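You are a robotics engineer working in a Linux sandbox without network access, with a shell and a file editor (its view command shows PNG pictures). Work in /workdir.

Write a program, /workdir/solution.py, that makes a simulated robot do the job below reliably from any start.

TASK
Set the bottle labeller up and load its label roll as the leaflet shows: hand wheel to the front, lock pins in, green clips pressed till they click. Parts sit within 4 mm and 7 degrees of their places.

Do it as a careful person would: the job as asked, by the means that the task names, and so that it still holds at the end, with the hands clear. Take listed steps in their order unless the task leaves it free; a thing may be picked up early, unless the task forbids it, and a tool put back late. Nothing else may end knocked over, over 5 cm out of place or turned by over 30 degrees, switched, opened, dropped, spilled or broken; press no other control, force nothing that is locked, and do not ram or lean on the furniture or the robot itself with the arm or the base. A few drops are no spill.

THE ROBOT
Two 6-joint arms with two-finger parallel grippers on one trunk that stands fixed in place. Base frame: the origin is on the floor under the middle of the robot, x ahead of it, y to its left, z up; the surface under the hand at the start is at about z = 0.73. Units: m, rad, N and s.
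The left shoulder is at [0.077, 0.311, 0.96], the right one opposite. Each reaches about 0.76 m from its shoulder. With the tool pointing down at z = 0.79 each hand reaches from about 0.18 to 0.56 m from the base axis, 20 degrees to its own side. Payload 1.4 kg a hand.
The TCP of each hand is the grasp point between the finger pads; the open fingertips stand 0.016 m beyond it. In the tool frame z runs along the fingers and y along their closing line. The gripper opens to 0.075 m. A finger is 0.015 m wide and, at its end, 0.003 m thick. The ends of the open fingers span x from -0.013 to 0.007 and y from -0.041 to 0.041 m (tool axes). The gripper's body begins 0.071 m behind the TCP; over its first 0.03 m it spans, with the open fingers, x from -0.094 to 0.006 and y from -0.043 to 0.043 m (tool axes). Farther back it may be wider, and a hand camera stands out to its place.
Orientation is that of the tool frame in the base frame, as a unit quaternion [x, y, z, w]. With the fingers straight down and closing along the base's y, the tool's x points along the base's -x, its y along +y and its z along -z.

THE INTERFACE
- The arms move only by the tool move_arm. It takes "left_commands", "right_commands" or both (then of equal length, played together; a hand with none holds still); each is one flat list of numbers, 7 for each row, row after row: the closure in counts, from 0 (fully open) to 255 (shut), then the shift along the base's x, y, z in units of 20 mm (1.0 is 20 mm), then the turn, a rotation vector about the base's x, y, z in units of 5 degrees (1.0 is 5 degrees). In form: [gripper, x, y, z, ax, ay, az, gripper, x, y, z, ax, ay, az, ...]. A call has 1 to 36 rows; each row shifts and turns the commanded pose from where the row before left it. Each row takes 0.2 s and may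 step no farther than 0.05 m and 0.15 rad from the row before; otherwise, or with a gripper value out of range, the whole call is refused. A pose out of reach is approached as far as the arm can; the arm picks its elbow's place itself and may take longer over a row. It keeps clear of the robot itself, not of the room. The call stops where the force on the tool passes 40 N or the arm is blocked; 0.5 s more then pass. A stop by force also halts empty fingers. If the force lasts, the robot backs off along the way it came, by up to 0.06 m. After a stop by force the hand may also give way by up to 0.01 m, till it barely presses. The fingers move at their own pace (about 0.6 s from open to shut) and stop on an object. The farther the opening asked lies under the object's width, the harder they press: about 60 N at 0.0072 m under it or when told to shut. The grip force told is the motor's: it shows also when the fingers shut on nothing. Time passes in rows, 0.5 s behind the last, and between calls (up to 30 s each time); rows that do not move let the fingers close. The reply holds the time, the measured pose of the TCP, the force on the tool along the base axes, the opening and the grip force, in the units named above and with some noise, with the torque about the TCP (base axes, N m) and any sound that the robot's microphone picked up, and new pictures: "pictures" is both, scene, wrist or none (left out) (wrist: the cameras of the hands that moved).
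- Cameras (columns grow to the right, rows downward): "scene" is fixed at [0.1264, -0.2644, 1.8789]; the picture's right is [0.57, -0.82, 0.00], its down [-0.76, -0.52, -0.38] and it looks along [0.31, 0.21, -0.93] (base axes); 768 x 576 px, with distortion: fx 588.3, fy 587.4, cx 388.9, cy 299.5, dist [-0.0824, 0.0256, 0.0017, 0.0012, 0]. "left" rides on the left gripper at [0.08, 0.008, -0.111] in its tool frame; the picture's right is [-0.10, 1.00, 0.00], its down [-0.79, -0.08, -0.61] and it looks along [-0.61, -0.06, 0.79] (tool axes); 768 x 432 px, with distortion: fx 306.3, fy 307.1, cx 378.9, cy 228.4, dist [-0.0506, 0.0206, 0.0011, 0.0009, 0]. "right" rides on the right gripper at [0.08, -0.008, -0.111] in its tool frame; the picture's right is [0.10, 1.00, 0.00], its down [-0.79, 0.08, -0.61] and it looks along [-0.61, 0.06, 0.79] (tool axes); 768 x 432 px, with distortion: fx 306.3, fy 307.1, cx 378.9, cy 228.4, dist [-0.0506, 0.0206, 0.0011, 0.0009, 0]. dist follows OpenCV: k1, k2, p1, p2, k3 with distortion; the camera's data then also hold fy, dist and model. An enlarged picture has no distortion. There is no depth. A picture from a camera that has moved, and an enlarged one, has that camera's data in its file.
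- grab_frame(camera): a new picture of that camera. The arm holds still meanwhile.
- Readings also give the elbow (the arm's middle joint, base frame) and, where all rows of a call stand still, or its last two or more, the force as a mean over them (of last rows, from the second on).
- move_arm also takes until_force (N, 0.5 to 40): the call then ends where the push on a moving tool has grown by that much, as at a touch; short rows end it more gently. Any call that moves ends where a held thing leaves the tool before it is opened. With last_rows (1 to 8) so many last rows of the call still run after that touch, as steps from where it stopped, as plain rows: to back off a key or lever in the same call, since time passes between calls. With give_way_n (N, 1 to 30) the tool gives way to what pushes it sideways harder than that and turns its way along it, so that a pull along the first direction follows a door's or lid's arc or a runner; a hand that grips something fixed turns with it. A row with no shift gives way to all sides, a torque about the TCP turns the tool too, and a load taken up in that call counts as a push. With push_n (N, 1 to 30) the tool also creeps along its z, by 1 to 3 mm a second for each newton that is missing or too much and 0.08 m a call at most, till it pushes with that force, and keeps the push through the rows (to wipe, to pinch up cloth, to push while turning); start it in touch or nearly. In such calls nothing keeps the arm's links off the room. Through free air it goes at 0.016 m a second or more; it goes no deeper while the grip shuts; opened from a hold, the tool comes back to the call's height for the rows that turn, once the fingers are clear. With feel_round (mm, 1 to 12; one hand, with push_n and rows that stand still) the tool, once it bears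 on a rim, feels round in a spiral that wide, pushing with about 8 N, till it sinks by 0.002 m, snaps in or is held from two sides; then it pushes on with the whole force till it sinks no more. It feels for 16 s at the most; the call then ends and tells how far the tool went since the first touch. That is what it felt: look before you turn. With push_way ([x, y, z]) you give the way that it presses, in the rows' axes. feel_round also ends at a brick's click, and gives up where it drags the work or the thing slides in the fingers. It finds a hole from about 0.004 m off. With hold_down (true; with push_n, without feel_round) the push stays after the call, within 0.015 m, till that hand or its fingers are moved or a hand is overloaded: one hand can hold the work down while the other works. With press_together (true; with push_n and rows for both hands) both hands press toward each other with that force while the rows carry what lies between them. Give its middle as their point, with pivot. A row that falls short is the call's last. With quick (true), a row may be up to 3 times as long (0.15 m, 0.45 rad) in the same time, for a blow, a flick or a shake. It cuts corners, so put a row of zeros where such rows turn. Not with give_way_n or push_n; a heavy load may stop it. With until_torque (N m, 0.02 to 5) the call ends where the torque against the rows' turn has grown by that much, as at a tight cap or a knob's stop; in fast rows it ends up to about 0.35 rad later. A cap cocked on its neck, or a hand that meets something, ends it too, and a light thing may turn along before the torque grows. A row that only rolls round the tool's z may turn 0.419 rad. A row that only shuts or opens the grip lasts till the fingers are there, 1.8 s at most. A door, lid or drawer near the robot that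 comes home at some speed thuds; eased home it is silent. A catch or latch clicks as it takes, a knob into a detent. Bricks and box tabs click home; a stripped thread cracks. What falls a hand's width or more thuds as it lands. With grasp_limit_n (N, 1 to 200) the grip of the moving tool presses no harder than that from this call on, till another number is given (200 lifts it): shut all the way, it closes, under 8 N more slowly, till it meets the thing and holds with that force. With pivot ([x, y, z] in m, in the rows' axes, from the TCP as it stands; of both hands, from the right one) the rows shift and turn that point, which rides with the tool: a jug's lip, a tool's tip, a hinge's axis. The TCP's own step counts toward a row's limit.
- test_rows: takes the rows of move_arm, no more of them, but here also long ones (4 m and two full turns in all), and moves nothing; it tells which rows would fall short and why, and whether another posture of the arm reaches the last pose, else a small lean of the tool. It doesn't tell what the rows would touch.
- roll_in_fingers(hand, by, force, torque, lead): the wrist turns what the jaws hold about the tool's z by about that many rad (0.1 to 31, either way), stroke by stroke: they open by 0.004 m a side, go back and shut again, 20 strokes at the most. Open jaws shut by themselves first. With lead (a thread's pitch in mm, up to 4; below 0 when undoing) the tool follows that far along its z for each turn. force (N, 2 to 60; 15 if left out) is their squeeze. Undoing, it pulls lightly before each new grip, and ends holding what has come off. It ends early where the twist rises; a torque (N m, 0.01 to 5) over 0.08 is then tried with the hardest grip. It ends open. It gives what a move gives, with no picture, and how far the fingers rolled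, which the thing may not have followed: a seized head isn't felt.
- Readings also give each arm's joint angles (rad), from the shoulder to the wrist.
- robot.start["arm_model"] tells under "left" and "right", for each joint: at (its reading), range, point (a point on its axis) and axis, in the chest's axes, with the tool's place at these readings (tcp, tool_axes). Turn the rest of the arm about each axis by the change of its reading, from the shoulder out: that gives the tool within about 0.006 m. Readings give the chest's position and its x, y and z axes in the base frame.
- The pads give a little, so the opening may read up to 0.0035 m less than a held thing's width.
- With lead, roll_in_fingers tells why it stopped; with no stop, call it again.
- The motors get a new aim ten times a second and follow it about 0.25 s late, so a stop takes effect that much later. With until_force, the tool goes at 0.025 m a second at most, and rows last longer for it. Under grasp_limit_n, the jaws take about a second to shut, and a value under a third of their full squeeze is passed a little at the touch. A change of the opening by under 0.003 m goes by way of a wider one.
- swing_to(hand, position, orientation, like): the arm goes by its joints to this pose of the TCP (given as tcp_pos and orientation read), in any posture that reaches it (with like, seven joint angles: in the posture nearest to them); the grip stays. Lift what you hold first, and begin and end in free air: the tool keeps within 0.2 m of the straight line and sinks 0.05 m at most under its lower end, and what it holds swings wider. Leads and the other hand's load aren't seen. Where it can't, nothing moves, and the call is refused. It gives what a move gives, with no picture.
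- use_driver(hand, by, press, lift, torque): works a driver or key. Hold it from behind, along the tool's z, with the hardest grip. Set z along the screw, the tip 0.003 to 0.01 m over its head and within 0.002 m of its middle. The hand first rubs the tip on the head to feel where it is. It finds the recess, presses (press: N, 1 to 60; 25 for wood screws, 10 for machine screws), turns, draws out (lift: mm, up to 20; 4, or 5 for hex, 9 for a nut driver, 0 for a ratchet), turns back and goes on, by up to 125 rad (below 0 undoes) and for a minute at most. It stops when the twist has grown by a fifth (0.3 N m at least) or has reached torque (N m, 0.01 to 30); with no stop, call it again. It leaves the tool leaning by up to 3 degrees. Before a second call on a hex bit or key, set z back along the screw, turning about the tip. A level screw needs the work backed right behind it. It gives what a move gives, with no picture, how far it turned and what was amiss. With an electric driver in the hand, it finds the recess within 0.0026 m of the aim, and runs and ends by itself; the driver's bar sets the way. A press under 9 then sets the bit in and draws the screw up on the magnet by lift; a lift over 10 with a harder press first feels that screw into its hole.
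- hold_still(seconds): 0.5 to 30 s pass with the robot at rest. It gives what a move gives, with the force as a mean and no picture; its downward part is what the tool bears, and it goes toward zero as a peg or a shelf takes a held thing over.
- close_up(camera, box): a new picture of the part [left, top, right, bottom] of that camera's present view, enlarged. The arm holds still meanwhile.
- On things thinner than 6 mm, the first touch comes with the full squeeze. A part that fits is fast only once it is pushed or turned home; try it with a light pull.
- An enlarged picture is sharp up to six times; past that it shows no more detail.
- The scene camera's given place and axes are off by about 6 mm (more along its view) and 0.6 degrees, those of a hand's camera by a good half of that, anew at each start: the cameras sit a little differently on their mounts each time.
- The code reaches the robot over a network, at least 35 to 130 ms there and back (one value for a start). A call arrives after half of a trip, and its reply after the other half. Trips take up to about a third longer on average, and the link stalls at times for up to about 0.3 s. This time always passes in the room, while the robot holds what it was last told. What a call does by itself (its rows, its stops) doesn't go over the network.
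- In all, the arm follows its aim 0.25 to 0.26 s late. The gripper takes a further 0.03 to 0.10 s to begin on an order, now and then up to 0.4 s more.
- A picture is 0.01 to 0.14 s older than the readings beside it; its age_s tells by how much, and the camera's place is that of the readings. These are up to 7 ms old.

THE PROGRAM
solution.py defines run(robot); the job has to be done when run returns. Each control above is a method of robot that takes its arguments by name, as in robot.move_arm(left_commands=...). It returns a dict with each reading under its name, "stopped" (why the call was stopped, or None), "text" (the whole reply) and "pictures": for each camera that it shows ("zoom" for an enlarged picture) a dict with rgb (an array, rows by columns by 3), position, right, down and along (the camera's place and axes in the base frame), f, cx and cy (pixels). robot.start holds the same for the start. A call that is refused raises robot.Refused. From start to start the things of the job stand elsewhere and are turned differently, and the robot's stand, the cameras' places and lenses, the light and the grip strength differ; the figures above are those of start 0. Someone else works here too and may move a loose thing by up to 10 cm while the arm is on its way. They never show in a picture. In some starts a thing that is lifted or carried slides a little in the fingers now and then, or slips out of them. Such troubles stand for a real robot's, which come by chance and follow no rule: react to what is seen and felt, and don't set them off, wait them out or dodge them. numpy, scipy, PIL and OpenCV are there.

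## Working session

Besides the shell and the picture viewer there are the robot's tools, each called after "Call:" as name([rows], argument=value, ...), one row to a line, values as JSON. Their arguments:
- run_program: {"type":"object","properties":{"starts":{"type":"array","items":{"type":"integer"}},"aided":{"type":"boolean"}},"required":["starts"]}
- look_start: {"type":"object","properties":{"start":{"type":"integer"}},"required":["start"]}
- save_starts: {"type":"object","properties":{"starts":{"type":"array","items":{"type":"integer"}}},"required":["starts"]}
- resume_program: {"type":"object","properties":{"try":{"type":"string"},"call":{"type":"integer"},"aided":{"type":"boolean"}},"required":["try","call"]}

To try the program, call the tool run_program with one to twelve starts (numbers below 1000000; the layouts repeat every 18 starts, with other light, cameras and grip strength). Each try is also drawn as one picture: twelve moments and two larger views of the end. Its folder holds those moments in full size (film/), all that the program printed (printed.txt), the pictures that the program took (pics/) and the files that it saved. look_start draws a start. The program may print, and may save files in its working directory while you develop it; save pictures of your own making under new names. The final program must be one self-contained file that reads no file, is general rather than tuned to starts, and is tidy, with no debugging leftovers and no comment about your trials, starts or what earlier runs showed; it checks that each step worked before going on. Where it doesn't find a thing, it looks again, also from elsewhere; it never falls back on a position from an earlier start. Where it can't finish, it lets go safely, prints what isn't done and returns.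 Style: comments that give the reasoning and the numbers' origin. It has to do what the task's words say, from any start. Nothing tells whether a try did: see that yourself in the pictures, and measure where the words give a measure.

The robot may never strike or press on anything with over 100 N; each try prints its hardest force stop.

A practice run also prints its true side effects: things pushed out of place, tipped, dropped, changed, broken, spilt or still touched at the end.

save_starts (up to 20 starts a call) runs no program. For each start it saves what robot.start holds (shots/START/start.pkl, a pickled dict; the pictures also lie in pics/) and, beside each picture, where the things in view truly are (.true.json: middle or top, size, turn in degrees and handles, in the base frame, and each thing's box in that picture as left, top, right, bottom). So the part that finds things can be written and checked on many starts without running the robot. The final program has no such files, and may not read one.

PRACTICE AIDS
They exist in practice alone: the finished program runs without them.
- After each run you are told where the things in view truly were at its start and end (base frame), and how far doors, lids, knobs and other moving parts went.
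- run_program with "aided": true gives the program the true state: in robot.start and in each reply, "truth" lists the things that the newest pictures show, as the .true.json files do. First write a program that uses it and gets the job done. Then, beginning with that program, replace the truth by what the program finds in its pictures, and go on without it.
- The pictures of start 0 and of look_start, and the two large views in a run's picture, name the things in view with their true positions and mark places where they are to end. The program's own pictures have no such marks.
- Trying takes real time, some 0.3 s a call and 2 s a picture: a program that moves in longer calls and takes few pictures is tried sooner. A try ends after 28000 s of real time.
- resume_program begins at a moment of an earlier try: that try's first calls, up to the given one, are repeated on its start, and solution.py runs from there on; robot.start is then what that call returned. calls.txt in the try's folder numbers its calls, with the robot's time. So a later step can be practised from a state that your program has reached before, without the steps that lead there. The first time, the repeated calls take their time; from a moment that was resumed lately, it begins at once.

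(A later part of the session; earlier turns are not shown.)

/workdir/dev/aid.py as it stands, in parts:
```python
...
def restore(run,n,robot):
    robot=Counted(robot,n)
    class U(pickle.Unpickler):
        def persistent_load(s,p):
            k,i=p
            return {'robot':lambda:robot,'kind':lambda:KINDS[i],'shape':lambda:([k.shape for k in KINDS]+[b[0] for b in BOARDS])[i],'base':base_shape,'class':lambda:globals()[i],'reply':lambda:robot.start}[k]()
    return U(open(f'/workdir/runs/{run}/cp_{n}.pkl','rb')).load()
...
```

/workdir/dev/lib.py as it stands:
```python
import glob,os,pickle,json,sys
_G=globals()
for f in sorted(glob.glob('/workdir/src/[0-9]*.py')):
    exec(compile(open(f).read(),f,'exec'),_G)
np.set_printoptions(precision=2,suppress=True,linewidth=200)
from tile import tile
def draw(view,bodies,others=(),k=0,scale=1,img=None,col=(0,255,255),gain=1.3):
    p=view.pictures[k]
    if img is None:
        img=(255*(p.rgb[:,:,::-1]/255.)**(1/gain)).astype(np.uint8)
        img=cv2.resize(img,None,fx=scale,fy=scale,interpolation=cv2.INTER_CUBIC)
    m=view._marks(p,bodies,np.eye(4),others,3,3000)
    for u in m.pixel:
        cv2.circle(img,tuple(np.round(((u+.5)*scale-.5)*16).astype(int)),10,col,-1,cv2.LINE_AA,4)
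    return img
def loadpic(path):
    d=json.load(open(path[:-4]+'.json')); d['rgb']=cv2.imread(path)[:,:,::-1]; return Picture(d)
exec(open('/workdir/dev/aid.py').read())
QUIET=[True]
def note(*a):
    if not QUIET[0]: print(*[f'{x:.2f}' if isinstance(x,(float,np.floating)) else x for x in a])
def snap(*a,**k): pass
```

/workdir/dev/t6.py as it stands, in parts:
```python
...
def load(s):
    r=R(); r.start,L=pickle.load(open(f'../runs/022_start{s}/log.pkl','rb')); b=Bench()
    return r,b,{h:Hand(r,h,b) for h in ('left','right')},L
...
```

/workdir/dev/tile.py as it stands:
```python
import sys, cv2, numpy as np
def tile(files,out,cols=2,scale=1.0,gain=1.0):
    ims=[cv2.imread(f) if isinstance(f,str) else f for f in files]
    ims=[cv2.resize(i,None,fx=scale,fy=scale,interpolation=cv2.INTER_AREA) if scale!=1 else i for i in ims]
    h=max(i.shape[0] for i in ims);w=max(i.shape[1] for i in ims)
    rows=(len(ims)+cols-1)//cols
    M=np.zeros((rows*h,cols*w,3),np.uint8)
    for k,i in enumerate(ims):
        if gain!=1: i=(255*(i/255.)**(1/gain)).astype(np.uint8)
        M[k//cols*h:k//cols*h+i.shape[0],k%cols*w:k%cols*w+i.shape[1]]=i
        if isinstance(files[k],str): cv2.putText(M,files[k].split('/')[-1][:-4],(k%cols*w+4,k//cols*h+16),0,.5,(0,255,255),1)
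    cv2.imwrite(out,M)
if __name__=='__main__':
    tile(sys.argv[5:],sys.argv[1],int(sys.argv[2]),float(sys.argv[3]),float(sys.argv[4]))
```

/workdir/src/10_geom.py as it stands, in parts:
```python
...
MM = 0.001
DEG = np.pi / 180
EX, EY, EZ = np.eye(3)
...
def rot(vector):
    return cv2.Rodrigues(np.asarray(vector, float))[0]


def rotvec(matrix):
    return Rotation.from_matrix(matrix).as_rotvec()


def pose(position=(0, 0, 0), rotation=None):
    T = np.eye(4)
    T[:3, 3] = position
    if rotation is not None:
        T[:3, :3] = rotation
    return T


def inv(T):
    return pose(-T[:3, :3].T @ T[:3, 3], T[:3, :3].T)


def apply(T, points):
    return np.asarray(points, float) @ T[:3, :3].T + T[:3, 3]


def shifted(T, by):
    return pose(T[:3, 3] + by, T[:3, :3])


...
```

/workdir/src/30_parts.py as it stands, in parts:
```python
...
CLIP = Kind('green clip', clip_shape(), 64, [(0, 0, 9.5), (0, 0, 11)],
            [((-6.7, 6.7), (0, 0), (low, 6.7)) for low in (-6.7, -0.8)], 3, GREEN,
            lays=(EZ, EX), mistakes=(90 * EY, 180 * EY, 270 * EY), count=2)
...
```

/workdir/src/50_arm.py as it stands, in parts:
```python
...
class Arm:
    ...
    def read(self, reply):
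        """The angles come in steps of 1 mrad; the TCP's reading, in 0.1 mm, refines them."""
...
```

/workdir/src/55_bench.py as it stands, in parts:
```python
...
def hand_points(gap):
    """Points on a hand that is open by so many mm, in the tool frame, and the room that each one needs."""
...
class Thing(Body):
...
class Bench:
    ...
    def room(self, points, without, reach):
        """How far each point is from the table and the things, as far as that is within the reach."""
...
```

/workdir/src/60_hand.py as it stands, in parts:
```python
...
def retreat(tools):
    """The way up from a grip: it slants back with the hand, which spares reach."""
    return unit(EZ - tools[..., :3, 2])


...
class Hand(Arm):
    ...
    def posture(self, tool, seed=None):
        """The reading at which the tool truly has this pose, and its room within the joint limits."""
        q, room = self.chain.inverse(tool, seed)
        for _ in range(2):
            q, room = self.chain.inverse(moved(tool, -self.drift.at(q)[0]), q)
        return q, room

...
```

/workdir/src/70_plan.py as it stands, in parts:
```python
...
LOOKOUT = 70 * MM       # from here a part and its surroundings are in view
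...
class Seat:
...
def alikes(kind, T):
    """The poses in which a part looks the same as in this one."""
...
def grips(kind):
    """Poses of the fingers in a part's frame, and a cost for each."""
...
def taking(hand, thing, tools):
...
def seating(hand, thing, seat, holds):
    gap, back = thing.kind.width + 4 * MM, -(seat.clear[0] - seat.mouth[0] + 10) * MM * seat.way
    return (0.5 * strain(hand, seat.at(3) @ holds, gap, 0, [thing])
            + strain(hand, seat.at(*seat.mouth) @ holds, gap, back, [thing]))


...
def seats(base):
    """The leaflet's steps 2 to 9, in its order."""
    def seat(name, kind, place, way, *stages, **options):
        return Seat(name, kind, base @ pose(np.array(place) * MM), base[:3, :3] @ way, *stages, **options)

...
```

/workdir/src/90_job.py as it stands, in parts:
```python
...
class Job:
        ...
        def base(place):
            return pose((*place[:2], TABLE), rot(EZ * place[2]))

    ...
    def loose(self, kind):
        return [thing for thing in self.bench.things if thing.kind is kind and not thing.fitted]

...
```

```bash
cd /workdir; cat > dev/stat.py <<'E'
import sys,glob,re,collections
rows=[]
for d in sorted(sum((glob.glob(f'/workdir/runs/{r}_start*') for r in sys.argv[1:]),[])):
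    try: L=open(d+'/log.txt').read().split('\n')
    except OSError: continue
    out=[]; n=0; m=0
    for l in L:
        if l.startswith('seen '): n+=1
        if l.startswith('MISHAP'): m+=1
        if l.startswith('== checkpoint p_'): out.append('%d%s'%(n,'!'*min(m,3))); n=m=0
    print(d.split('/')[-1].ljust(14),' '.join(o.ljust(4) for o in out), '| left over',n,m if n or m else '')
E
echo "               rpl  fpl  blk  org  peel rcl  fcl  idsc roll spl  odsc lpin rpin"; python3 dev/stat.py 025 031; awk '/m_rear_clip/{c++} c>=2' runs/031_start109/log.txt | cut -c1-150 | grep -v -E "^(fingers|bearings|held|  snap|   truth)" | sed -e 's/  */ /g' | sed -n 8,75p
```

```text
               rpl  fpl  blk  org  peel rcl  fcl  idsc roll spl  odsc lpin rpin
025_start10    1    1    1    1!   1    2    1!   1    1    1    1    1    1    | left over 0 
025_start11    1    1    1    1    1    1    1    1    1    1    1    1    1    | left over 0 
025_start14    1    1    1    1    1    1    1    1    1    | left over 0 8
025_start15    1    1    1    1    1    1    1    1    1    1    1    1    1    | left over 0 
025_start17    1    1    1    1    1    1    2    1    | left over 0 8
025_start2     1    1    1    2    1    3    1!   1    1    1    1    1    1    | left over 0 
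025_start4     1    1    1    1    1    1!   1    1    1    1    1    1    1    | left over 0 
025_start5     1    1    1    1    1    2!   1    1    1    2    1    1    2!   | left over 0 
025_start6     1    1    1    1    1    1    1    1    1    1    1    1    1    | left over 0 
025_start7     1    1    1    2    1    1    1    1    1    1    1    1    1    | left over 0 
025_start8     1    1    1    1    1    1    1    1    1    1    1    1    1    | left over 0 
025_start9     1    1    1    1    11!  2    1    1    1    1    1    1    1    | left over 0 
031_start100   1    1    1    1    1    2!   1!   1!   1    1    1    1    1    | left over 0 
031_start101   1    1    1    1    1    7!   1    1    1    1    1    1    1    | left over 0 
031_start102   1    1    1    1    1    1    1    1    2!   1    1    1    1    | left over 0 
031_start103   1    1    1    2    1    1    1    1    1    1    1    1    1    | left over 0 
031_start104   1    1    1    1    1    1    1    1    1    1    1    1    1    | left over 0 
031_start105   1    1    1    1    1    2    1    1    1    1!   1    1    1    | left over 0 
031_start106   1    1    1    2    1    2    1    1    1    1    1    1    1    | left over 0 
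031_start107   1    1    1    1    1    1    1    1    1!   | left over 4 10
031_start108   1    1    1    1    1    1    1    1    1    1    1    1    1    | left over 0 
031_start109   1    1    1    1    1    15!! | left over 0 10
031_start110   1    1    1    1!   1    1    1    1    1    1    1    1    1    | left over 0 
031_start111   1    1    1    1    1    1    1    1    1    1    1    1    1    | left over 0 
ways [151]
sight green clip 0.98 397 score 150.80 seen 0.78 tint 1.00 0.06 [ 548.6 -277.5 744.6] [-0.8 0.7 -0.3 0. 0.6 -0.2]
FINAL place for the green clip [-1.5 0.6 0. 0. 0.6 -0.2]
route rear clip 1.23 right rear clip
plan 1.23 40.00
ways [148]
sight green clip 0.98 389 score 147.60 seen 0.77 tint 1.00 0.08 [ 548.4 -277.6 744.6] [ 0.3 -0.1 -0.3 -0. 0.4 -0.1]
ways [77]
sight green clip 0.87 279 score 76.60 seen 0.86 tint 0.96 0.02 [ 614.6 -249.3 744.7] [ 0.8 0.2 -0.4 -0.2 -0.1 -0.6]
plan 1.24 40.00
ways [144]
sight green clip 0.97 391 score 144.40 seen 0.78 tint 1.00 0.04 [ 548.7 -277.5 744.6] [ 1. 0.2 -0.4 -0. -0.9 0. ]
close in True [ 1.9 0.2 1.6 -0.1 -0.6 0.2]
close in True [-0.9 0.5 -0.4 -0.1 -0.2 0.1]
gap 63.00 55.30
== checkpoint t_rear_clip call 995 t 1261.30 cpu 241 23:30:55
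line up [ 4.6 -1.5 18.6 -0.5 5.9 -0.6]
line up [ 4.5 0.8 11. -0.1 6.3 -0. ]
engaged [ 5. 0.8 5.7 -0.3 6.5 -0.1]
shoved 4 -5 6 0.5 [1.3 2.3 6.7 0.4 4.5 0.3]
shoved 4 -5 6 0.5 [1.3 0.1 6.1 0. 4.6 0.1]
shoved 4 -5 6 0.5 [-0.8 1.4 5.8 -0.1 4.9 0.5]
shoved 0 0 0 1.5 [ 3.5 0.7 6.7 0.3 -0.8 -0.1]
shoved 0 0 0 3.0 [ 2.8 0.2 5.9 0. -0.6 0.1]
shoved 4 -5 0 0.5 [ 0.7 0.7 6.7 0.4 -1.2 0.1]
shoved 4 -5 0 0.5 [-0.5 0.7 6.4 0.1 -1. 0.2]
shoved 4 -5 0 0.5 [-1.3 0.9 6. 0. -0.9 0.3]
shoved 0 0 0 1.5 [ 4.1 -1.1 5.9 0. -0.9 -0.3]
shoved 0 0 0 3.0 [ 2.2 1.3 5.7 -0.1 -0.8 0.2]
shoved 4 5 0 0.5 [ 6.7 -2. 5.8 -0.1 -0.5 -0.4]
shoved 0 0 0 1.5 [ 7.2 0.7 5.5 0.1 -1.5 -0.2]
shoved 0 0 0 3.0 [ 6.8 0.2 5.2 -0.1 -1.3 -0. ]
seen [ 9.9 -1.5 5.6 0.2 -3.1 0.7]
line up [-0.1 -1.8 15.2 -0.4 20. 1.7]
line up [ 5.2 -0.2 5.3 -0.4 8.9 0.1]
line up [6.6 0.5 9.1 0.2 7.9 0.1]
line up [6. 0.6 9. 0.2 7.6 0.4]
engaged [ 6.7 -0.2 3.7 -0.1 7.8 -0.2]
shoved 2 -5 6 0.5 [ 2.6 1.6 5.3 0.5 4.9 -0.1]
shoved 2 -5 6 0.5 [1.1 1.3 4.7 0.1 5.2 0.2]
shoved 2 -5 6 0.5 [ 0.5 1.1 4.3 -0. 5.3 0.2]
shoved 0 0 0 1.5 [ 5.9 1.8 5.1 -0.1 -1.2 -0.2]
shoved 0 0 0 3.0 [ 6.5 -1. 4.4 -0.2 -1. -0.5]
shoved 2 -5 0 0.5 [ 1. 0.7 5.4 0.3 -0.9 -0.3]
shoved 2 -5 0 0.5 [ 0.1 1. 4.9 -0.1 -0.8 0.1]
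shoved 2 -5 0 0.5 [-0.4 1.1 4.6 -0.1 -0.7 0.1]
shoved 0 0 0 1.5 [ 4.4 -1. 4.9 0. -0.9 -0.4]
shoved 0 0 0 3.0 [ 2.8 1.2 4.6 -0.1 -0.8 -0.1]
shoved 3 5 0 0.5 [ 7.3 -0.5 4.9 -0.1 -0.3 -0.4]
shoved 0 0 0 1.5 [ 6. 2. 5.3 0.1 -0.9 -0. ]
shoved 0 0 0 3.0 [ 6.2 -0.4 4.3 -0.1 -0.8 -0.3]
seen [ 8.4 0. 7.4 0.2 -15. -0.4]
line up [ 0.1 -0.9 16.6 -0.3 5.5 -1. ]
line up [ 3.5 0. 9.6 -0.1 5.5 0.2]
engaged [ 3.9 -0.1 5.1 -0.2 6. 0.1]
shoved 3 -5 6 0.5 [0.4 1.6 6. 0.3 5.2 0.1]
shoved 3 -5 6 0.5 [-1. 1.1 5.3 0.1 5.5 0.1]
shoved 3 -5 6 0.5 [-1.7 0.7 5.1 0. 5.6 0.2]
shoved 0 0 0 1.5 [ 3. 1.3 6.5 0.3 -0.3 0.1]
shoved 0 0 0 3.0 [2. 0.5 5.6 0.1 0. 0.1]
shoved 4 -5 0 0.5 [-0.5 0.6 6.6 0.4 -0.7 -0.2]
shoved 4 -5 0 0.5 [-1.7 1.1 6. -0. -0.4 0.2]
shoved 4 -5 0 0.5 [-2.1 1.1 5.9 -0. -0.3 0.2]
shoved 0 0 0 1.5 [-0.4 -1.1 2.2 -0.1 0.2 -0.2]
shoved 0 0 0 1.5 [-1.6 0.7 2.2 -0.1 0.2 0. ]
shoved 0 0 0 3.0 [-1.1 -1.3 1.9 -0.2 0.3 -0.1]
shoved -1 0 0 4.0 [-2.1 0.2 1.7 -0.3 0.3 0.1]
seen [ 0.8 0.1 2.3 -0.1 -1.1 0.6]
```

```bash
cd /workdir; grep -n -A12 "p_rear_clip" runs/031_start109/log.txt | cut -c1-170; grep -n -B12 -A14 "MISHAP rear clip" runs/031_start100/log.txt | cut -c1-170 | grep -v -E "fingers|ways|snap"; grep -n -B2 -A14 "MISHAP front clip" runs/031_start100/log.txt | cut -c1-170| grep -v -E "fingers|ways|snap"
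```

```text
890:== checkpoint p_rear_clip call 1159 t 1465.30 cpu 266 23:36:58
891-route front clip inf None front clip
892-MISHAP front clip the green clip lies so that no hand can take it
893-== checkpoint m_front_clip call 1159 t 1465.30 cpu 344 23:38:17
894-bearings 0.86 793 [ -1.5 -14.1  -5.4   0.   -0.8   0.2]
895-bearings 0.82 759 [ 2.6 18.5 -9.2 -0.3 -0.8 -0.2]
896-bearings 0.76 714 [ 3.3 -2.6 -1.5  0.1 -0.1 -0.2]
897-ways [-20, -52, -75, -50]
898-sight green clip 0.47 152 score -20.20 seen 1.00 tint 0.88 0.11 [690.6 512.7 741.7] [ 1.1 -0.  -0.3  0.2 -1.1 -1.9]
899-bearings 0.86 725 [ 2.9 -0.3 -4.   0.  -0.3 -0.2]
900-bearings 0.83 639 [ 2.1 -1.8 -9.5  0.3 -0.7 -0.1]
901-ways [76, 6, -12, -81]
902-sight green clip 0.86 295 score 76.00 seen 0.86 tint 0.98 0.07 [ 616.2 -248.2  744.3] [ 1.1  0.5 -1.4  0.8  0.9  3. ]
309-sight peel plate 0.91 424 score 132.60 seen 0.72 tint 1.00 1.00 [521.6 -74.7 780.6] [-0.4  1.   0.1  3.6  0.   0. ]
311-FINAL peel plate [-0.4  1.   0.1  3.6  0.   0. ]
312-== checkpoint p_peel_plate call 315 t 495.70 cpu 163 23:02:36
313-route rear clip 3.00 right rear clip
314-plan 3.00 40.00
316-bearings 0.67 1010 [-1.2 -0.1 -0.  -0.2 -0.3 -0.7]
318-sight green clip 0.97 370 score 138.00 seen 0.77 tint 1.00 0.04 [ 603.9 -273.3  744.4] [ 1.  -0.6 -0.6  0.  -0.8 -0.2]
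320:MISHAP rear clip the green clip lies so that it can't be taken for its place
321-== checkpoint m_rear_clip call 318 t 506.10 cpu 170 23:03:00
322-route rear clip 9.43 right place for the green clip
323-plan 3.02 25.00
325-bearings 0.77 998 [-0.1  1.5 -0.8 -0.3 -0.9 -0.3]
327-sight green clip 0.96 369 score 132.60 seen 0.77 tint 1.00 0.01 [ 603.3 -273.4  744.6] [ 0.3  0.1 -0.4  0.1 -0.6 -0.3]
329-plan 2.89 25.00
331-bearings 0.76 975 [ 1.   1.3 -0.8  0.1 -0.2  0.3]
333-sight green clip 0.97 384 score 143.60 seen 0.77 tint 0.99 0.00 [ 603.8 -273.5  744.5] [ 0.8 -0.  -0.5 -0.1  0.1  0.2]
430-== checkpoint p_rear_clip call 425 t 672.90 cpu 290 23:10:29
431-route front clip inf None front clip
432:MISHAP front clip the green clip lies so that no hand can take it
433-== checkpoint m_front_clip call 425 t 672.90 cpu 387 23:12:39
434-bearings 0.85 809 [-4.2 -1.8  1.9 -0.1 -0.4 -0.6]
435-bearings 0.86 701 [-1.7  8.8 -2.2 -0.3 -0.5 -0.5]
436-bearings 0.76 633 [-0.3 -0.1 -0.8 -0.1 -0.1  0.1]
437-bearings 0.85 681 [-0.9 -0.4 -2.4  0.1 -0.3  0. ]
438-bearings 0.82 678 [ 2.4 -0.1 -3.1  0.3 -0.3 -0.2]
440-sight green clip 0.79 273 score 51.20 seen 0.78 tint 1.00 0.01 [ 538.2 -263.1  745. ] [ 0.9  0.3 -0.7  0.4 -2.   3.2]
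441-FOUND green clip [ 538.2 -263.1  745. ] TRUE
442-route front clip 0.31 right front clip
443-plan 0.31 20.00
445-bearings 0.81 1056 [-0.7 -0.4  0.   0.2  0.1 -0.2]
```

```bash
cd /workdir/dev; cat > t22.py <<'E'
from lib import *
class R: pass
r=R(); r.start=pickle.load(open('../shots/3/start.pkl','rb')); r.Refused=Exception
j=restore(sys.argv[1],int(sys.argv[2]),r); b=j.bench
S=seats(b.base.T); seat=S[int(sys.argv[3])]; h=j.hands[0]
for t in b.things: print(t.kind.name,t.T[:3,3]*1e3,t.fitted,np.degrees(rotvec(t.T[:3,:3])))
if len(sys.argv)>4: b.things.append(Thing(CLIP,pose(np.array(eval(sys.argv[4])[:3])*MM,rot(EZ*eval(sys.argv[4])[3]*DEG))))
for th in j.loose(seat.kind):
  holds,cost=grips(th.kind)
  for T in alikes(th.kind,th.T):
    for G in holds[:15]:
        tool=T@G; gap=th.kind.width+2*th.kind.clearance; out=[]
        for share in (0,.12,.25,.4,1):
            P=shifted(tool,share*LOOKOUT*retreat(tool)); q,room=h.posture(P@inv(h.fingers))
            pts,need=hand_points(round(gap/MM)); rm=b.room(apply(P,pts),[th],.017)-need
            out.append('%5.1f/%5.2f/%4.2f'%(rm.min()*1e3,room,q[2]))
            if share==0: worst=pts[rm.argmin()]*1e3
        if room>-1 or 0: print('%3.0f'%np.degrees(np.arctan2(G[0,2],-G[2,2])),*out,worst,taking(h,th,tool[None]),seating(h,th,seat,G[None]))
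    print()
E
python3 t22.py 031_start109 1159 6 "(615,-248.5,744.6,149)" | tail -32;  python3 t22.py 031_start100 318 5 | tail -52
```

```text
guide disc [394.3 321.6 772.2] False [-0.  -0.   2.4]
guide disc [474.1 324.9 772.2] False [-0.  -0.   2.4]
lock pin [583.  353.7 770.2] False [-0.  -0.   2.4]
lock pin [585.3 298.7 770.2] False [-0.  -0.   2.4]
label roll [496.  230.9 767. ] False [  0.7   3.1 116.2]
spool [338.9 109.5 754.5] False [-4.5 -3.5 76.3]
black roller [ 521.3 -109.3  781. ] True [ 0.   0.  -0.4]
side plate [ 577.2 -121.7  767.5] True [ 0.   0.  -0.4]
side plate [ 465.2 -120.9  767.5] True [ 0.   0.  -0.4]
peel plate [521.6 -76.3 780.5] True [ 0.   0.  -0.4]
orange roller [ 521.  -149.3  781. ] True [ 0.   0.  -0.4]
green clip [ 577.2 -129.7  796.5] True [ 0.   0.  -0.4]

 30  -8.6/ 0.13/0.78  -0.9/ 0.15/0.80   3.1/ 0.17/0.82   3.1/ 0.18/0.83   3.1/ 0.20/0.85 [100.  24. -98.] [inf] [0.1]
 35 -18.9/ 0.36/1.01 -13.6/ 0.38/1.03  -5.4/ 0.39/1.04   3.1/ 0.41/1.06   3.1/ 0.44/1.09 [100.  24. -98.] [inf] [0.1]
 40 -20.4/ 0.52/1.17 -20.0/ 0.54/1.19 -18.3/ 0.55/1.20  -8.4/ 0.57/1.22   3.1/ 0.61/1.26 [ 100.    24.  -116.5] [inf] [0.1]
 45 -20.8/ 0.65/1.30 -20.7/ 0.67/1.32 -19.9/ 0.68/1.33 -20.4/ 0.70/1.35   3.1/ 0.75/1.40 [  88.8   24.  -116.5] [inf] [0.1]
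 50 -22.1/ 0.75/1.40 -22.0/ 0.77/1.42 -19.7/ 0.79/1.44 -20.0/ 0.81/1.46   0.3/ 0.86/1.51 [  77.5   24.  -125.8] [inf] [0.1]
 55 -22.3/ 0.84/1.49 -22.3/ 0.86/1.51 -18.8/ 0.88/1.53 -22.0/ 0.90/1.55 -11.4/ 0.94/1.62 [  66.2   24.  -135. ] [inf] [0.1]
 60 -21.1/ 0.92/1.57 -20.8/ 0.91/1.59 -18.7/ 0.91/1.61 -21.6/ 0.90/1.63 -15.5/ 0.87/1.71 [100. -24. -98.] [inf] [0.1]
 65 -33.4/ 0.87/1.64 -26.3/ 0.86/1.66 -20.1/ 0.86/1.68 -20.5/ 0.85/1.71 -16.0/ 0.82/1.80 [100. -24. -98.] [inf] [0.]
 70 -45.3/ 0.82/1.69 -38.4/ 0.82/1.72 -31.0/ 0.81/1.74 -22.4/ 0.80/1.77 -16.5/ 0.76/1.87 [100. -24. -98.] [inf] [1.]

guide disc [400.8 368.5 772.1] False [ 0.   0.  -3.5]
guide disc [480.5 363.6 772.1] False [ 0.   0.  -3.5]
lock pin [591.8 381.  770. ] False [ 0.   0.  -3.5]
lock pin [588.4 326.1 770. ] False [ 0.   0.  -3.5]
spool [355.5 264.7 758. ] False [ 0.1  2.3 82.6]
label roll [415.8 261.3 765.6] False [ 1.2  0.7 -3.5]
orange roller [ 521.9 -148.7  781. ] True [ 0.   0.  -0.1]
green clip [ 612.9 -270.5  739.5] False [ 4.7 -0.7  9.3]
side plate [ 578.  -120.8  767.5] True [ 0.   0.  -0.1]
side plate [ 466.  -120.6  767.5] True [ 0.   0.  -0.1]
peel plate [522.1 -75.7 780.5] True [ 0.   0.  -0.1]
black roller [ 522.  -108.7  781. ] True [ 0.   0.  -0.1]
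green clip [ 603.  -273.4  745. ] False [-0.2 -0.5  2. ]
 20  -4.5/ 0.04/0.69  -0.5/ 0.06/0.71   0.1/ 0.07/0.72   3.1/ 0.08/0.73   3.1/ 0.08/0.73 [  6.  -37.7  15.5] [inf] [inf]
 25  -4.9/ 0.33/0.98  -0.6/ 0.35/1.00  -0.0/ 0.36/1.01   3.1/ 0.37/1.02   3.1/ 0.39/1.04 [  6.  -37.7  15.5] [inf] [inf]
 30  -5.2/ 0.54/1.19  -0.2/ 0.55/1.20  -0.1/ 0.57/1.22   3.1/ 0.58/1.23   3.1/ 0.62/1.27 [  6.  -37.7  15.5] [inf] [13.]
 35  -5.4/ 0.70/1.35  -0.1/ 0.72/1.37  -0.2/ 0.73/1.38   3.1/ 0.75/1.40   3.1/ 0.80/1.45 [  6.  -37.7  15.5] [inf] [0.5]
 40  -5.6/ 0.83/1.48  -0.1/ 0.85/1.50  -0.2/ 0.87/1.52   3.1/ 0.88/1.53   3.1/ 0.94/1.59 [  6.  -37.7  15.5] [inf] [0.1]
 45  -9.6/ 0.94/1.59  -7.9/ 0.96/1.61  -0.3/ 0.98/1.63   3.1/ 1.00/1.65   3.1/ 1.07/1.72 [ 100.   -24.  -107.2] [inf] [0.1]
 50 -13.4/ 1.04/1.69 -10.1/ 1.06/1.71  -9.1/ 1.09/1.74  -3.1/ 1.11/1.76   3.1/ 1.19/1.84 [100. -12. -98.] [inf] [0.7]
 55 -18.2/ 1.07/1.78 -13.9/ 1.08/1.81 -11.6/ 1.09/1.83  -8.8/ 1.10/1.86   3.1/ 1.10/1.95 [100. -24. -98.] [inf] [inf]
 60 -30.7/ 0.89/1.86 -23.5/ 0.90/1.88 -15.6/ 0.90/1.91 -13.5/ 0.91/1.94   3.1/ 0.97/2.05 [100. -24. -98.] [inf] [inf]
 65 -42.9/ 0.71/1.92 -35.9/ 0.72/1.95 -28.2/ 0.72/1.98 -19.4/ 0.73/2.01   1.9/ 0.77/2.13 [100. -24. -98.] [inf] [inf]
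 70 -54.7/ 0.54/1.96 -47.9/ 0.54/1.99 -40.5/ 0.54/2.03 -31.9/ 0.54/2.07  -9.8/ 0.57/2.20 [100. -24. -98.] [inf] [inf]


 20  -1.3/ 0.19/0.84   2.6/ 0.20/0.85   3.1/ 0.21/0.86   3.1/ 0.22/0.87   3.1/ 0.21/0.86 [  6.  -37.7  15.5] [inf] [inf]
 25  -1.3/ 0.44/1.09   2.5/ 0.45/1.10   3.1/ 0.46/1.11   3.1/ 0.47/1.12   3.1/ 0.48/1.13 [  6.  -37.7  15.5] [inf] [inf]
 30  -1.3/ 0.63/1.28   2.4/ 0.64/1.29   3.1/ 0.65/1.30   3.1/ 0.66/1.31   3.1/ 0.69/1.34 [  6.  -37.7  15.5] [inf] [13.]
 35  -1.3/ 0.78/1.43   2.3/ 0.79/1.44   3.1/ 0.80/1.45   3.1/ 0.82/1.47   3.1/ 0.86/1.51 [  6.1 -38.4  11.5] [inf] [0.5]
 40  -1.7/ 0.90/1.55   2.3/ 0.92/1.57   3.1/ 0.93/1.58   3.1/ 0.95/1.60   3.1/ 1.00/1.65 [  6.1 -38.4  11.5] [inf] [0.1]
 45  -1.8/ 1.01/1.66   2.3/ 1.03/1.68   3.1/ 1.05/1.70   3.1/ 1.07/1.72   3.1/ 1.13/1.78 [  6.1 -38.4  11.5] [inf] [0.1]
 50 -10.9/ 1.11/1.76  -5.9/ 1.13/1.78   2.3/ 1.15/1.80   3.1/ 1.17/1.82   3.1/ 1.15/1.90 [100.   0. -98.] [inf] [0.7]
 55 -13.4/ 1.05/1.85 -11.2/ 1.06/1.87 -10.7/ 1.07/1.90  -1.5/ 1.08/1.92   3.1/ 1.04/2.01 [ 100.    24.  -107.2] [inf] [inf]
 60 -22.1/ 0.87/1.93 -14.8/ 0.88/1.95 -12.0/ 0.89/1.98 -10.8/ 0.90/2.01   3.1/ 0.94/2.11 [100.  24. -98.] [inf] [inf]
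 65 -34.4/ 0.70/1.99 -27.3/ 0.70/2.02 -19.7/ 0.71/2.05 -12.7/ 0.71/2.08   3.1/ 0.76/2.20 [100.  24. -98.] [inf] [inf]
 70 -46.3/ 0.52/2.03 -39.4/ 0.52/2.06 -32.0/ 0.52/2.10 -23.4/ 0.53/2.13  -5.8/ 0.56/2.26 [100.  24. -98.] [inf] [inf]
```

```bash
cd /workdir; sed -n 1,60p runs/031_start100/log.txt | cut -c1-170 | grep -v -E "^ways"; grep -n "sight green" runs/031_start100/log.txt | head -12 | cut -c1-150; grep -h FOUND runs/031*/log.txt | grep -v TRUE
```

```text
locate 0.84 860 [526.2 -14.8 726. ]
locate 0.85 698 [514.7 -41.9 708.7]
locate 0.81 766 [519.9 -30.1 737.9]
locate 0.90 741 [515.2 -40.7 734.9]
BASE [522.2 -25.7 730. ] [ 0.   0.  -0.1]
bearings 0.82 758 [-0.  -0.2 -0.2 -0.  -0.   0. ]
locate 0.36 436 [604.6 584.  730.3]
locate 0.39 452 [608.8 587.8 730.2]
locate 0.64 590 [501.  312.2 730. ]
sight spool 0.90 565 score 171.00 seen 0.97 tint 0.99 0.04 [354.3 264.9 757.4] [ 1.4  0.1 -1.1  1.8 -0.2  1. ]
FOUND spool [353.9 265.2 758. ] TRUE
sight label roll 0.88 473 score 131.20 seen 0.91 tint 0.16 0.22 [417.9 259.8 761.7] [ 5.1 -1.6 -4.   0.1  1.2  1. ]
FOUND label roll [414.2 261.8 765.6] TRUE
bearings 0.84 699 [-0.8  0.7  1.1  0.1  0.   0.1]
locate 0.25 657 [410.3 129.5 730.3]
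locate 0.22 650 [423.5 130.6 729.7]
bearings 0.87 906 [ 0.7 -1.  -0.5 -0.   0.1  0. ]
locate 0.56 717 [ 488.6 -348.4  729.6]
locate 0.56 718 [ 488.4 -348.5  729.7]
sight orange roller 0.86 560 score 143.00 seen 1.00 tint 0.78 0.00 [ 364.3 -450.4  752.3] [-1.1  0.1  0.8  0.4  0.4 -0.1]
FOUND orange roller [ 364.3 -450.4  752.3] TRUE
sight green clip 0.94 282 score 96.80 seen 0.76 tint 1.00 0.11 [ 617.7 -270.4  737.4] [ 0.3 -0.7 -0.2  2.9  3.7  1.4]
FOUND green clip [ 614.6 -271.4  739.5] TRUE
bearings 0.84 698 [ 0.2 -0.1  0.3  0.1  0.2  0.2]
locate 0.63 693 [ 488.3 -347.2  730.9]
sight black roller 0.89 473 score 135.20 seen 1.00 tint 0.95 0.00 [ 374.5 -115.8  744. ] [-1.5  0.4 -0.8  1.9  0.5  0.7]
FOUND black roller [ 374.5 -115.8  744. ] TRUE
bearings 0.80 586 [ 0.6  1.6  0.6 -0.  -0.3 -0.2]
bearings 0.79 741 [ 0.  -3.  -1.4 -0.3 -0.1 -0. ]
bearings 0.81 769 [-1.  -1.3  0.6  0.4  0.1  0.1]
bearings 0.82 725 [ 1.9  1.6  0.2  0.5 -0.3 -0.1]
bearings 0.78 752 [ 0.7 -1.1 -1.5 -0.5 -0.1  0.1]
bearings 0.79 608 [ 3.7 -0.3 -3.5  0.3 -0.5  0.2]
sight green clip 0.93 339 score 110.60 seen 0.83 tint 1.00 0.07 [ 603.  -273.8  746.9] [ 3.   0.5 -1.2 -1.2  1.7 -3.5]
FOUND green clip [ 603.  -273.8  746.9] TRUE
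== checkpoint survey call 47 t 152.90 cpu 88 22:52:26
route rear side plate 0.02 right rear side plate
plan 0.02 30.00
fingers 0.91 [1.5 1.3 0.3]
bearings 0.88 669 [-0.9 -2.3  4.5 -0.  -0.2  0.1]
sight side plate 0.90 917 score 274.80 seen 0.82 tint 0.09 0.09 [ 550.2 -379.7  766.6] [ 0.7  0.1  0.1  0.1 -0.3  0.2]
  snap 1
sight side plate 0.91 654 score 199.60 seen 0.74 tint 0.06 0.06 [ 608.1 -377.3  766.8] [ 0.7  0.1  0.2  0.  -0.5  0.3]
plan 0.02 30.00
fingers 0.91 [1.4 1.3 0.5]
bearings 0.88 736 [-0.  -1.7  0.  -0.1  0.1 -0.2]
sight side plate 0.87 942 score 250.80 seen 0.81 tint 0.17 0.17 [ 550.1 -379.8  766.7] [-0.1 -0.   0.1 -0.1 -0.2  0.1]
  snap 2
close in True [ 1.3 -0.5  0.2  0.2  0.1  0. ]
close in True [ 1.4 -0.5 -0.3  0.2 -0.2  0. ]
gap 30.40 53.90
26:sight green clip 0.94 282 score 96.80 seen 0.76 tint 1.00 0.11 [ 617.7 -270.4  737.4] [ 0.3 -0.7 -0.2  2.9  3.7  1.4]
40:sight green clip 0.93 339 score 110.60 seen 0.83 tint 1.00 0.07 [ 603.  -273.8  746.9] [ 3.   0.5 -1.2 -1.2  1.7 -3.5]
113:sight green clip 0.91 236 score 73.40 seen 0.73 tint 1.00 0.04 [ 604.5 -272.8  744.2] [ 2.3  0.6 -2.7 -2.8  0.8 -2.6]
318:sight green clip 0.97 370 score 138.00 seen 0.77 tint 1.00 0.04 [ 603.9 -273.3  744.4] [ 1.  -0.6 -0.6  0.  -0.8 -0.2]
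327:sight green clip 0.96 369 score 132.60 seen 0.77 tint 1.00 0.01 [ 603.3 -273.4  744.6] [ 0.3  0.1 -0.4  0.1 -0.6 -0.3]
333:sight green clip 0.97 384 score 143.60 seen 0.77 tint 0.99 0.00 [ 603.8 -273.5  744.5] [ 0.8 -0.  -0.5 -0.1  0.1  0.2]
365:sight green clip 0.96 493 score 179.20 seen 1.00 tint 1.00 0.22 [380.2 -28.  737.8] [-2.  -2.7  0.3 -0.1  0.3  0.4]
373:sight green clip 0.96 481 score 174.40 seen 1.00 tint 1.00 0.07 [379.3 -28.7 737.2] [-0.9 -0.7 -0.5 -0.  -0.3  0.4]
379:sight green clip 0.97 501 score 183.40 seen 1.00 tint 0.83 0.01 [379.9 -28.8 737. ] [ 0.6 -0.1 -0.3 -0.  -0.2  0. ]
418:sight green clip 0.98 420 score 159.00 seen 0.83 tint 0.85 0.08 [ 578.3 -128.9  797.5] [ 0.3 -0.1  1.  -0.  -1.7  0.4]
427:sight green clip 0.95 396 score 140.40 seen 0.78 tint 0.94 0.02 [ 578.  -128.8  796.2] [-0.2  0.1 -1.2  0.3 -0.   0.1]
440:sight green clip 0.79 273 score 51.20 seen 0.78 tint 1.00 0.01 [ 538.2 -263.1  745. ] [ 0.9  0.3 -0.7  0.4 -2.   3.2]
FOUND guide disc [429.6  93.4 742.6] FALSE? 274
FOUND spool [375.9 -30.  749.6] FALSE? 85
```

```bash
cd /workdir; python3 dev/tile.py /tmp/a.png 3 0.62 1.0 runs/031_start107/s{090,092,095,099,100,101}.jpg; grep -n -B12 -A3 "MISHAP label roll" runs/031_start102/log.txt | cut -c1-150; grep -n -A45 "MISHAP label roll" runs/031_start102/log.txt | cut -c1-150 | grep -v -E "fingers|ways|snap"
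```

```text
530-shoved -2 0 0 2.0 [ 1.1  0.6  1.   0.  -0.7  0.2]
531-held 0.96 454 [-0.5 -0.   0.2  0.   0.1 -0. ]
532-bearings 0.90 969 [-0.2  0.1 -0.8  0.2 -0.  -0. ]
533-  snap 76
534-   truth-est [-0.3 -2.9 -0.2] elbow 1.21
535-seen [-0.4  0.1  1.  -0.  -0.5  0. ]
536-fingers 0.93 [ 1.   0.9 -1.4]
537-bearings 0.84 1269 [1.  1.6 0.1 0.2 0.  0.2]
538-ways [168]
539-sight label roll 0.89 580 score 168.00 seen 0.76 tint 0.05 0.67 [516.   45.8 815.3] [-4.8  0.   0.1  0.   1.5 -0.6]
540-  snap 77
541-FINAL label roll [-4.8  0.   0.1  0.   1.5 -0.6]
542:MISHAP label roll the label roll did not stay in its place
543-== checkpoint m_label_roll call 544 t 761.90 cpu 199 23:12:08
544-route label roll 0.02 left label roll
545-plan 0.02 30.00
542:MISHAP label roll the label roll did not stay in its place
543-== checkpoint m_label_roll call 544 t 761.90 cpu 199 23:12:08
544-route label roll 0.02 left label roll
545-plan 0.02 30.00
547-bearings 0.86 1311 [-0.7 -0.8 -0.5 -0.   0.   0. ]
549-sight label roll 0.99 505 score 199.00 seen 0.69 tint 0.22 0.68 [516.6  45.7 814.5] [ 0.6 -0.1 -0.8 -0.  -2.8  0.2]
551-plan 0.02 30.00
553-bearings 0.83 1273 [-0.1 -0.4  0.6 -0.1 -0.1 -0.2]
555-sight label roll 1.00 523 score 207.20 seen 0.68 tint 0.15 0.71 [516.6  45.7 814.5] [-0.  -0.   0.  -0.   0.1  0. ]
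557-close in True [ 0.6 -0.5  3.1 -0.  -0.7  0.1]
558-close in True [ 0.1  0.4 -0.2 -0.  -0.8 -0.1]
559-gap 55.90 52.70
560-held 0.99 622 [-1.3  0.   0.6  0.   0.3  0.5]
562-== checkpoint t_label_roll call 570 t 794.70 cpu 205 23:13:13
563-held 0.99 767 [ 0.4 -0.  -0.1  0.  -0.2 -0.1]
564-bearings 0.81 845 [ 0.3  0.8 -0.6 -0.   0.1  0. ]
566-   truth-est [-0.8 -2.4 -0.8] elbow 1.78
567-held 1.00 769 [-0.1 -0.   0.   0.1  0.1  0. ]
568-bearings 0.83 831 [-0.2 -0.7  0.1 -0.1 -0.1  0. ]
570-   truth-est [-0.7 -2.5 -0.2] elbow 1.75
571-line up [-78.1  -1.3   7.    0.   -0.6   0.3]
572-held 0.99 769 [ 0. -0. -0.  0. -0. -0.]
573-bearings 0.84 820 [ 0.5  1.3  0.1  0.1 -0.   0.1]
575-   truth-est [-0.6 -2.7 -0.6] elbow 1.75
576-line up [-72.1   0.8   0.4   0.   -0.5   0.1]
577-shoved 64 0 0 1.5 [-59.9   1.7   0.4   0.   -0.6   0.5]
578-shoved 35 0 0 1.5 [-31.5   0.8   0.2   0.   -0.9   0.6]
579-shoved 7 0 0 1.5 [-4.9  0.8  0.6  0.  -0.6  0.5]
580-shoved 0 0 0 1.5 [ 0.2  1.   0.6  0.  -0.6  0.5]
581-shoved -2 0 0 2.0 [ 1.2  1.1  0.7  0.  -0.5  0.1]
582-held 0.98 394 [-0.3  0.   0.   0.   0.2  0.1]
583-bearings 0.88 1009 [-0.   0.1 -0.5  0.   0.  -0. ]
585-   truth-est [-0.7 -3.   0.1] elbow 1.37
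586-seen [-0.1  0.2  0.7  0.  -0.3  0.1]
```

View /tmp/a.png

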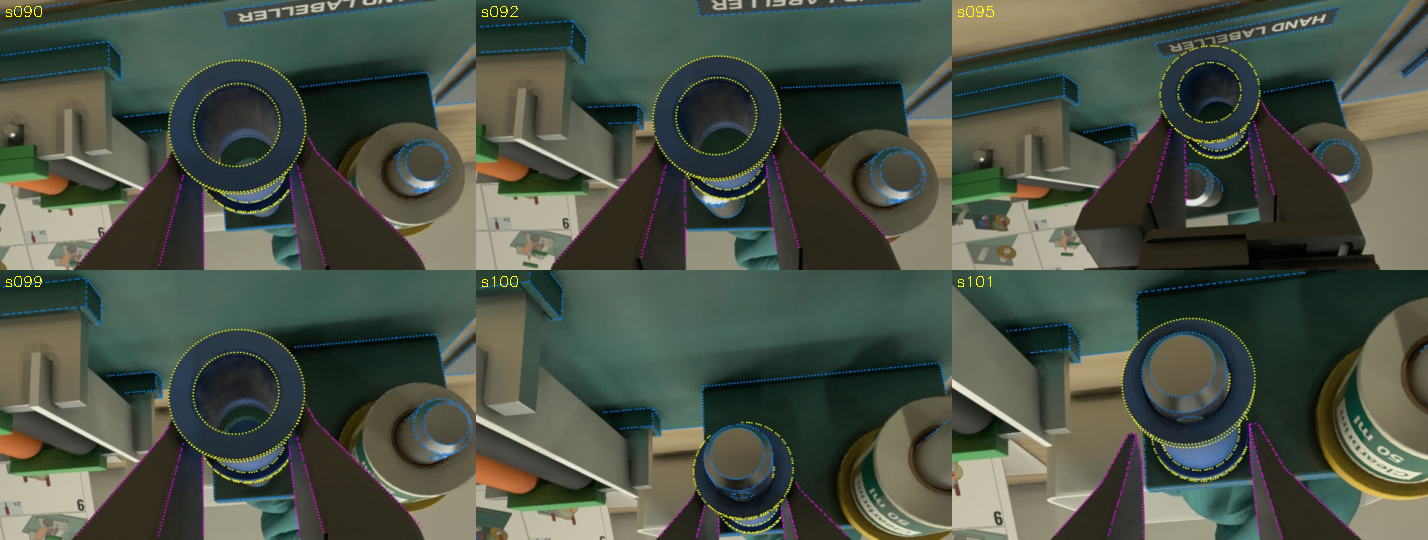

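```bash
cd /workdir; ls; wc -l src/* dev/*; cat build.sh
```

```text
__pycache__
build.sh
dev
mont.py
pics
rect.py
runs
shots
solution.py
src
start0
     90 src/10_geom.py
    141 src/20_shape.py
    191 src/30_parts.py
    304 src/40_vision.py
    195 src/50_arm.py
    192 src/55_bench.py
    211 src/60_hand.py
    199 src/70_plan.py
    302 src/80_work.py
    185 src/90_job.py
      0 dev/P.json
     80 dev/aid.py
     37 dev/ba.py
    145 dev/cal.pkl
    126 dev/cal.py
     31 dev/drop.py
     28 dev/e1.py
     14 dev/e2.py
     30 dev/e3.py
      8 dev/e4.py
      7 dev/e5.py
     18 dev/e6.py
     21 dev/e7.py
      5 dev/ed.py
      4 dev/full.py
     47 dev/kin0.py
     22 dev/lib.py
     25 dev/m1.py
     20 dev/m2.py
     31 dev/m3.py
     30 dev/m4.py
     14 dev/mktruth.py
     32 dev/mot0.py
     96 dev/pm.py
      3 dev/show.sh
      0 dev/src_ctx2
     11 dev/stat.py
     14 dev/t1.py
     24 dev/t10.py
      5 dev/t11.py
     27 dev/t12.py
     10 dev/t13.py
     16 dev/t2.py
     15 dev/t20.py
     10 dev/t21.py
     19 dev/t22.py
     21 dev/t3.py
     18 dev/t4.py
     11 dev/t5.py
     17 dev/t6.py
     25 dev/t7.py
     23 dev/t8.py
     21 dev/t9.py
     14 dev/tile.py
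      0 dev/truth.json
   1576 dev/wv.pkl
   4761 total
#!/bin/bash
# usage: build.sh [dev file appended]
cd /workdir; cat src/[0-9]*.py > solution.py
for f in "$@"; do cat $f >> solution.py; done
python3 -m py_compile solution.pywc: dev/src_ctx2: Is a directory
```

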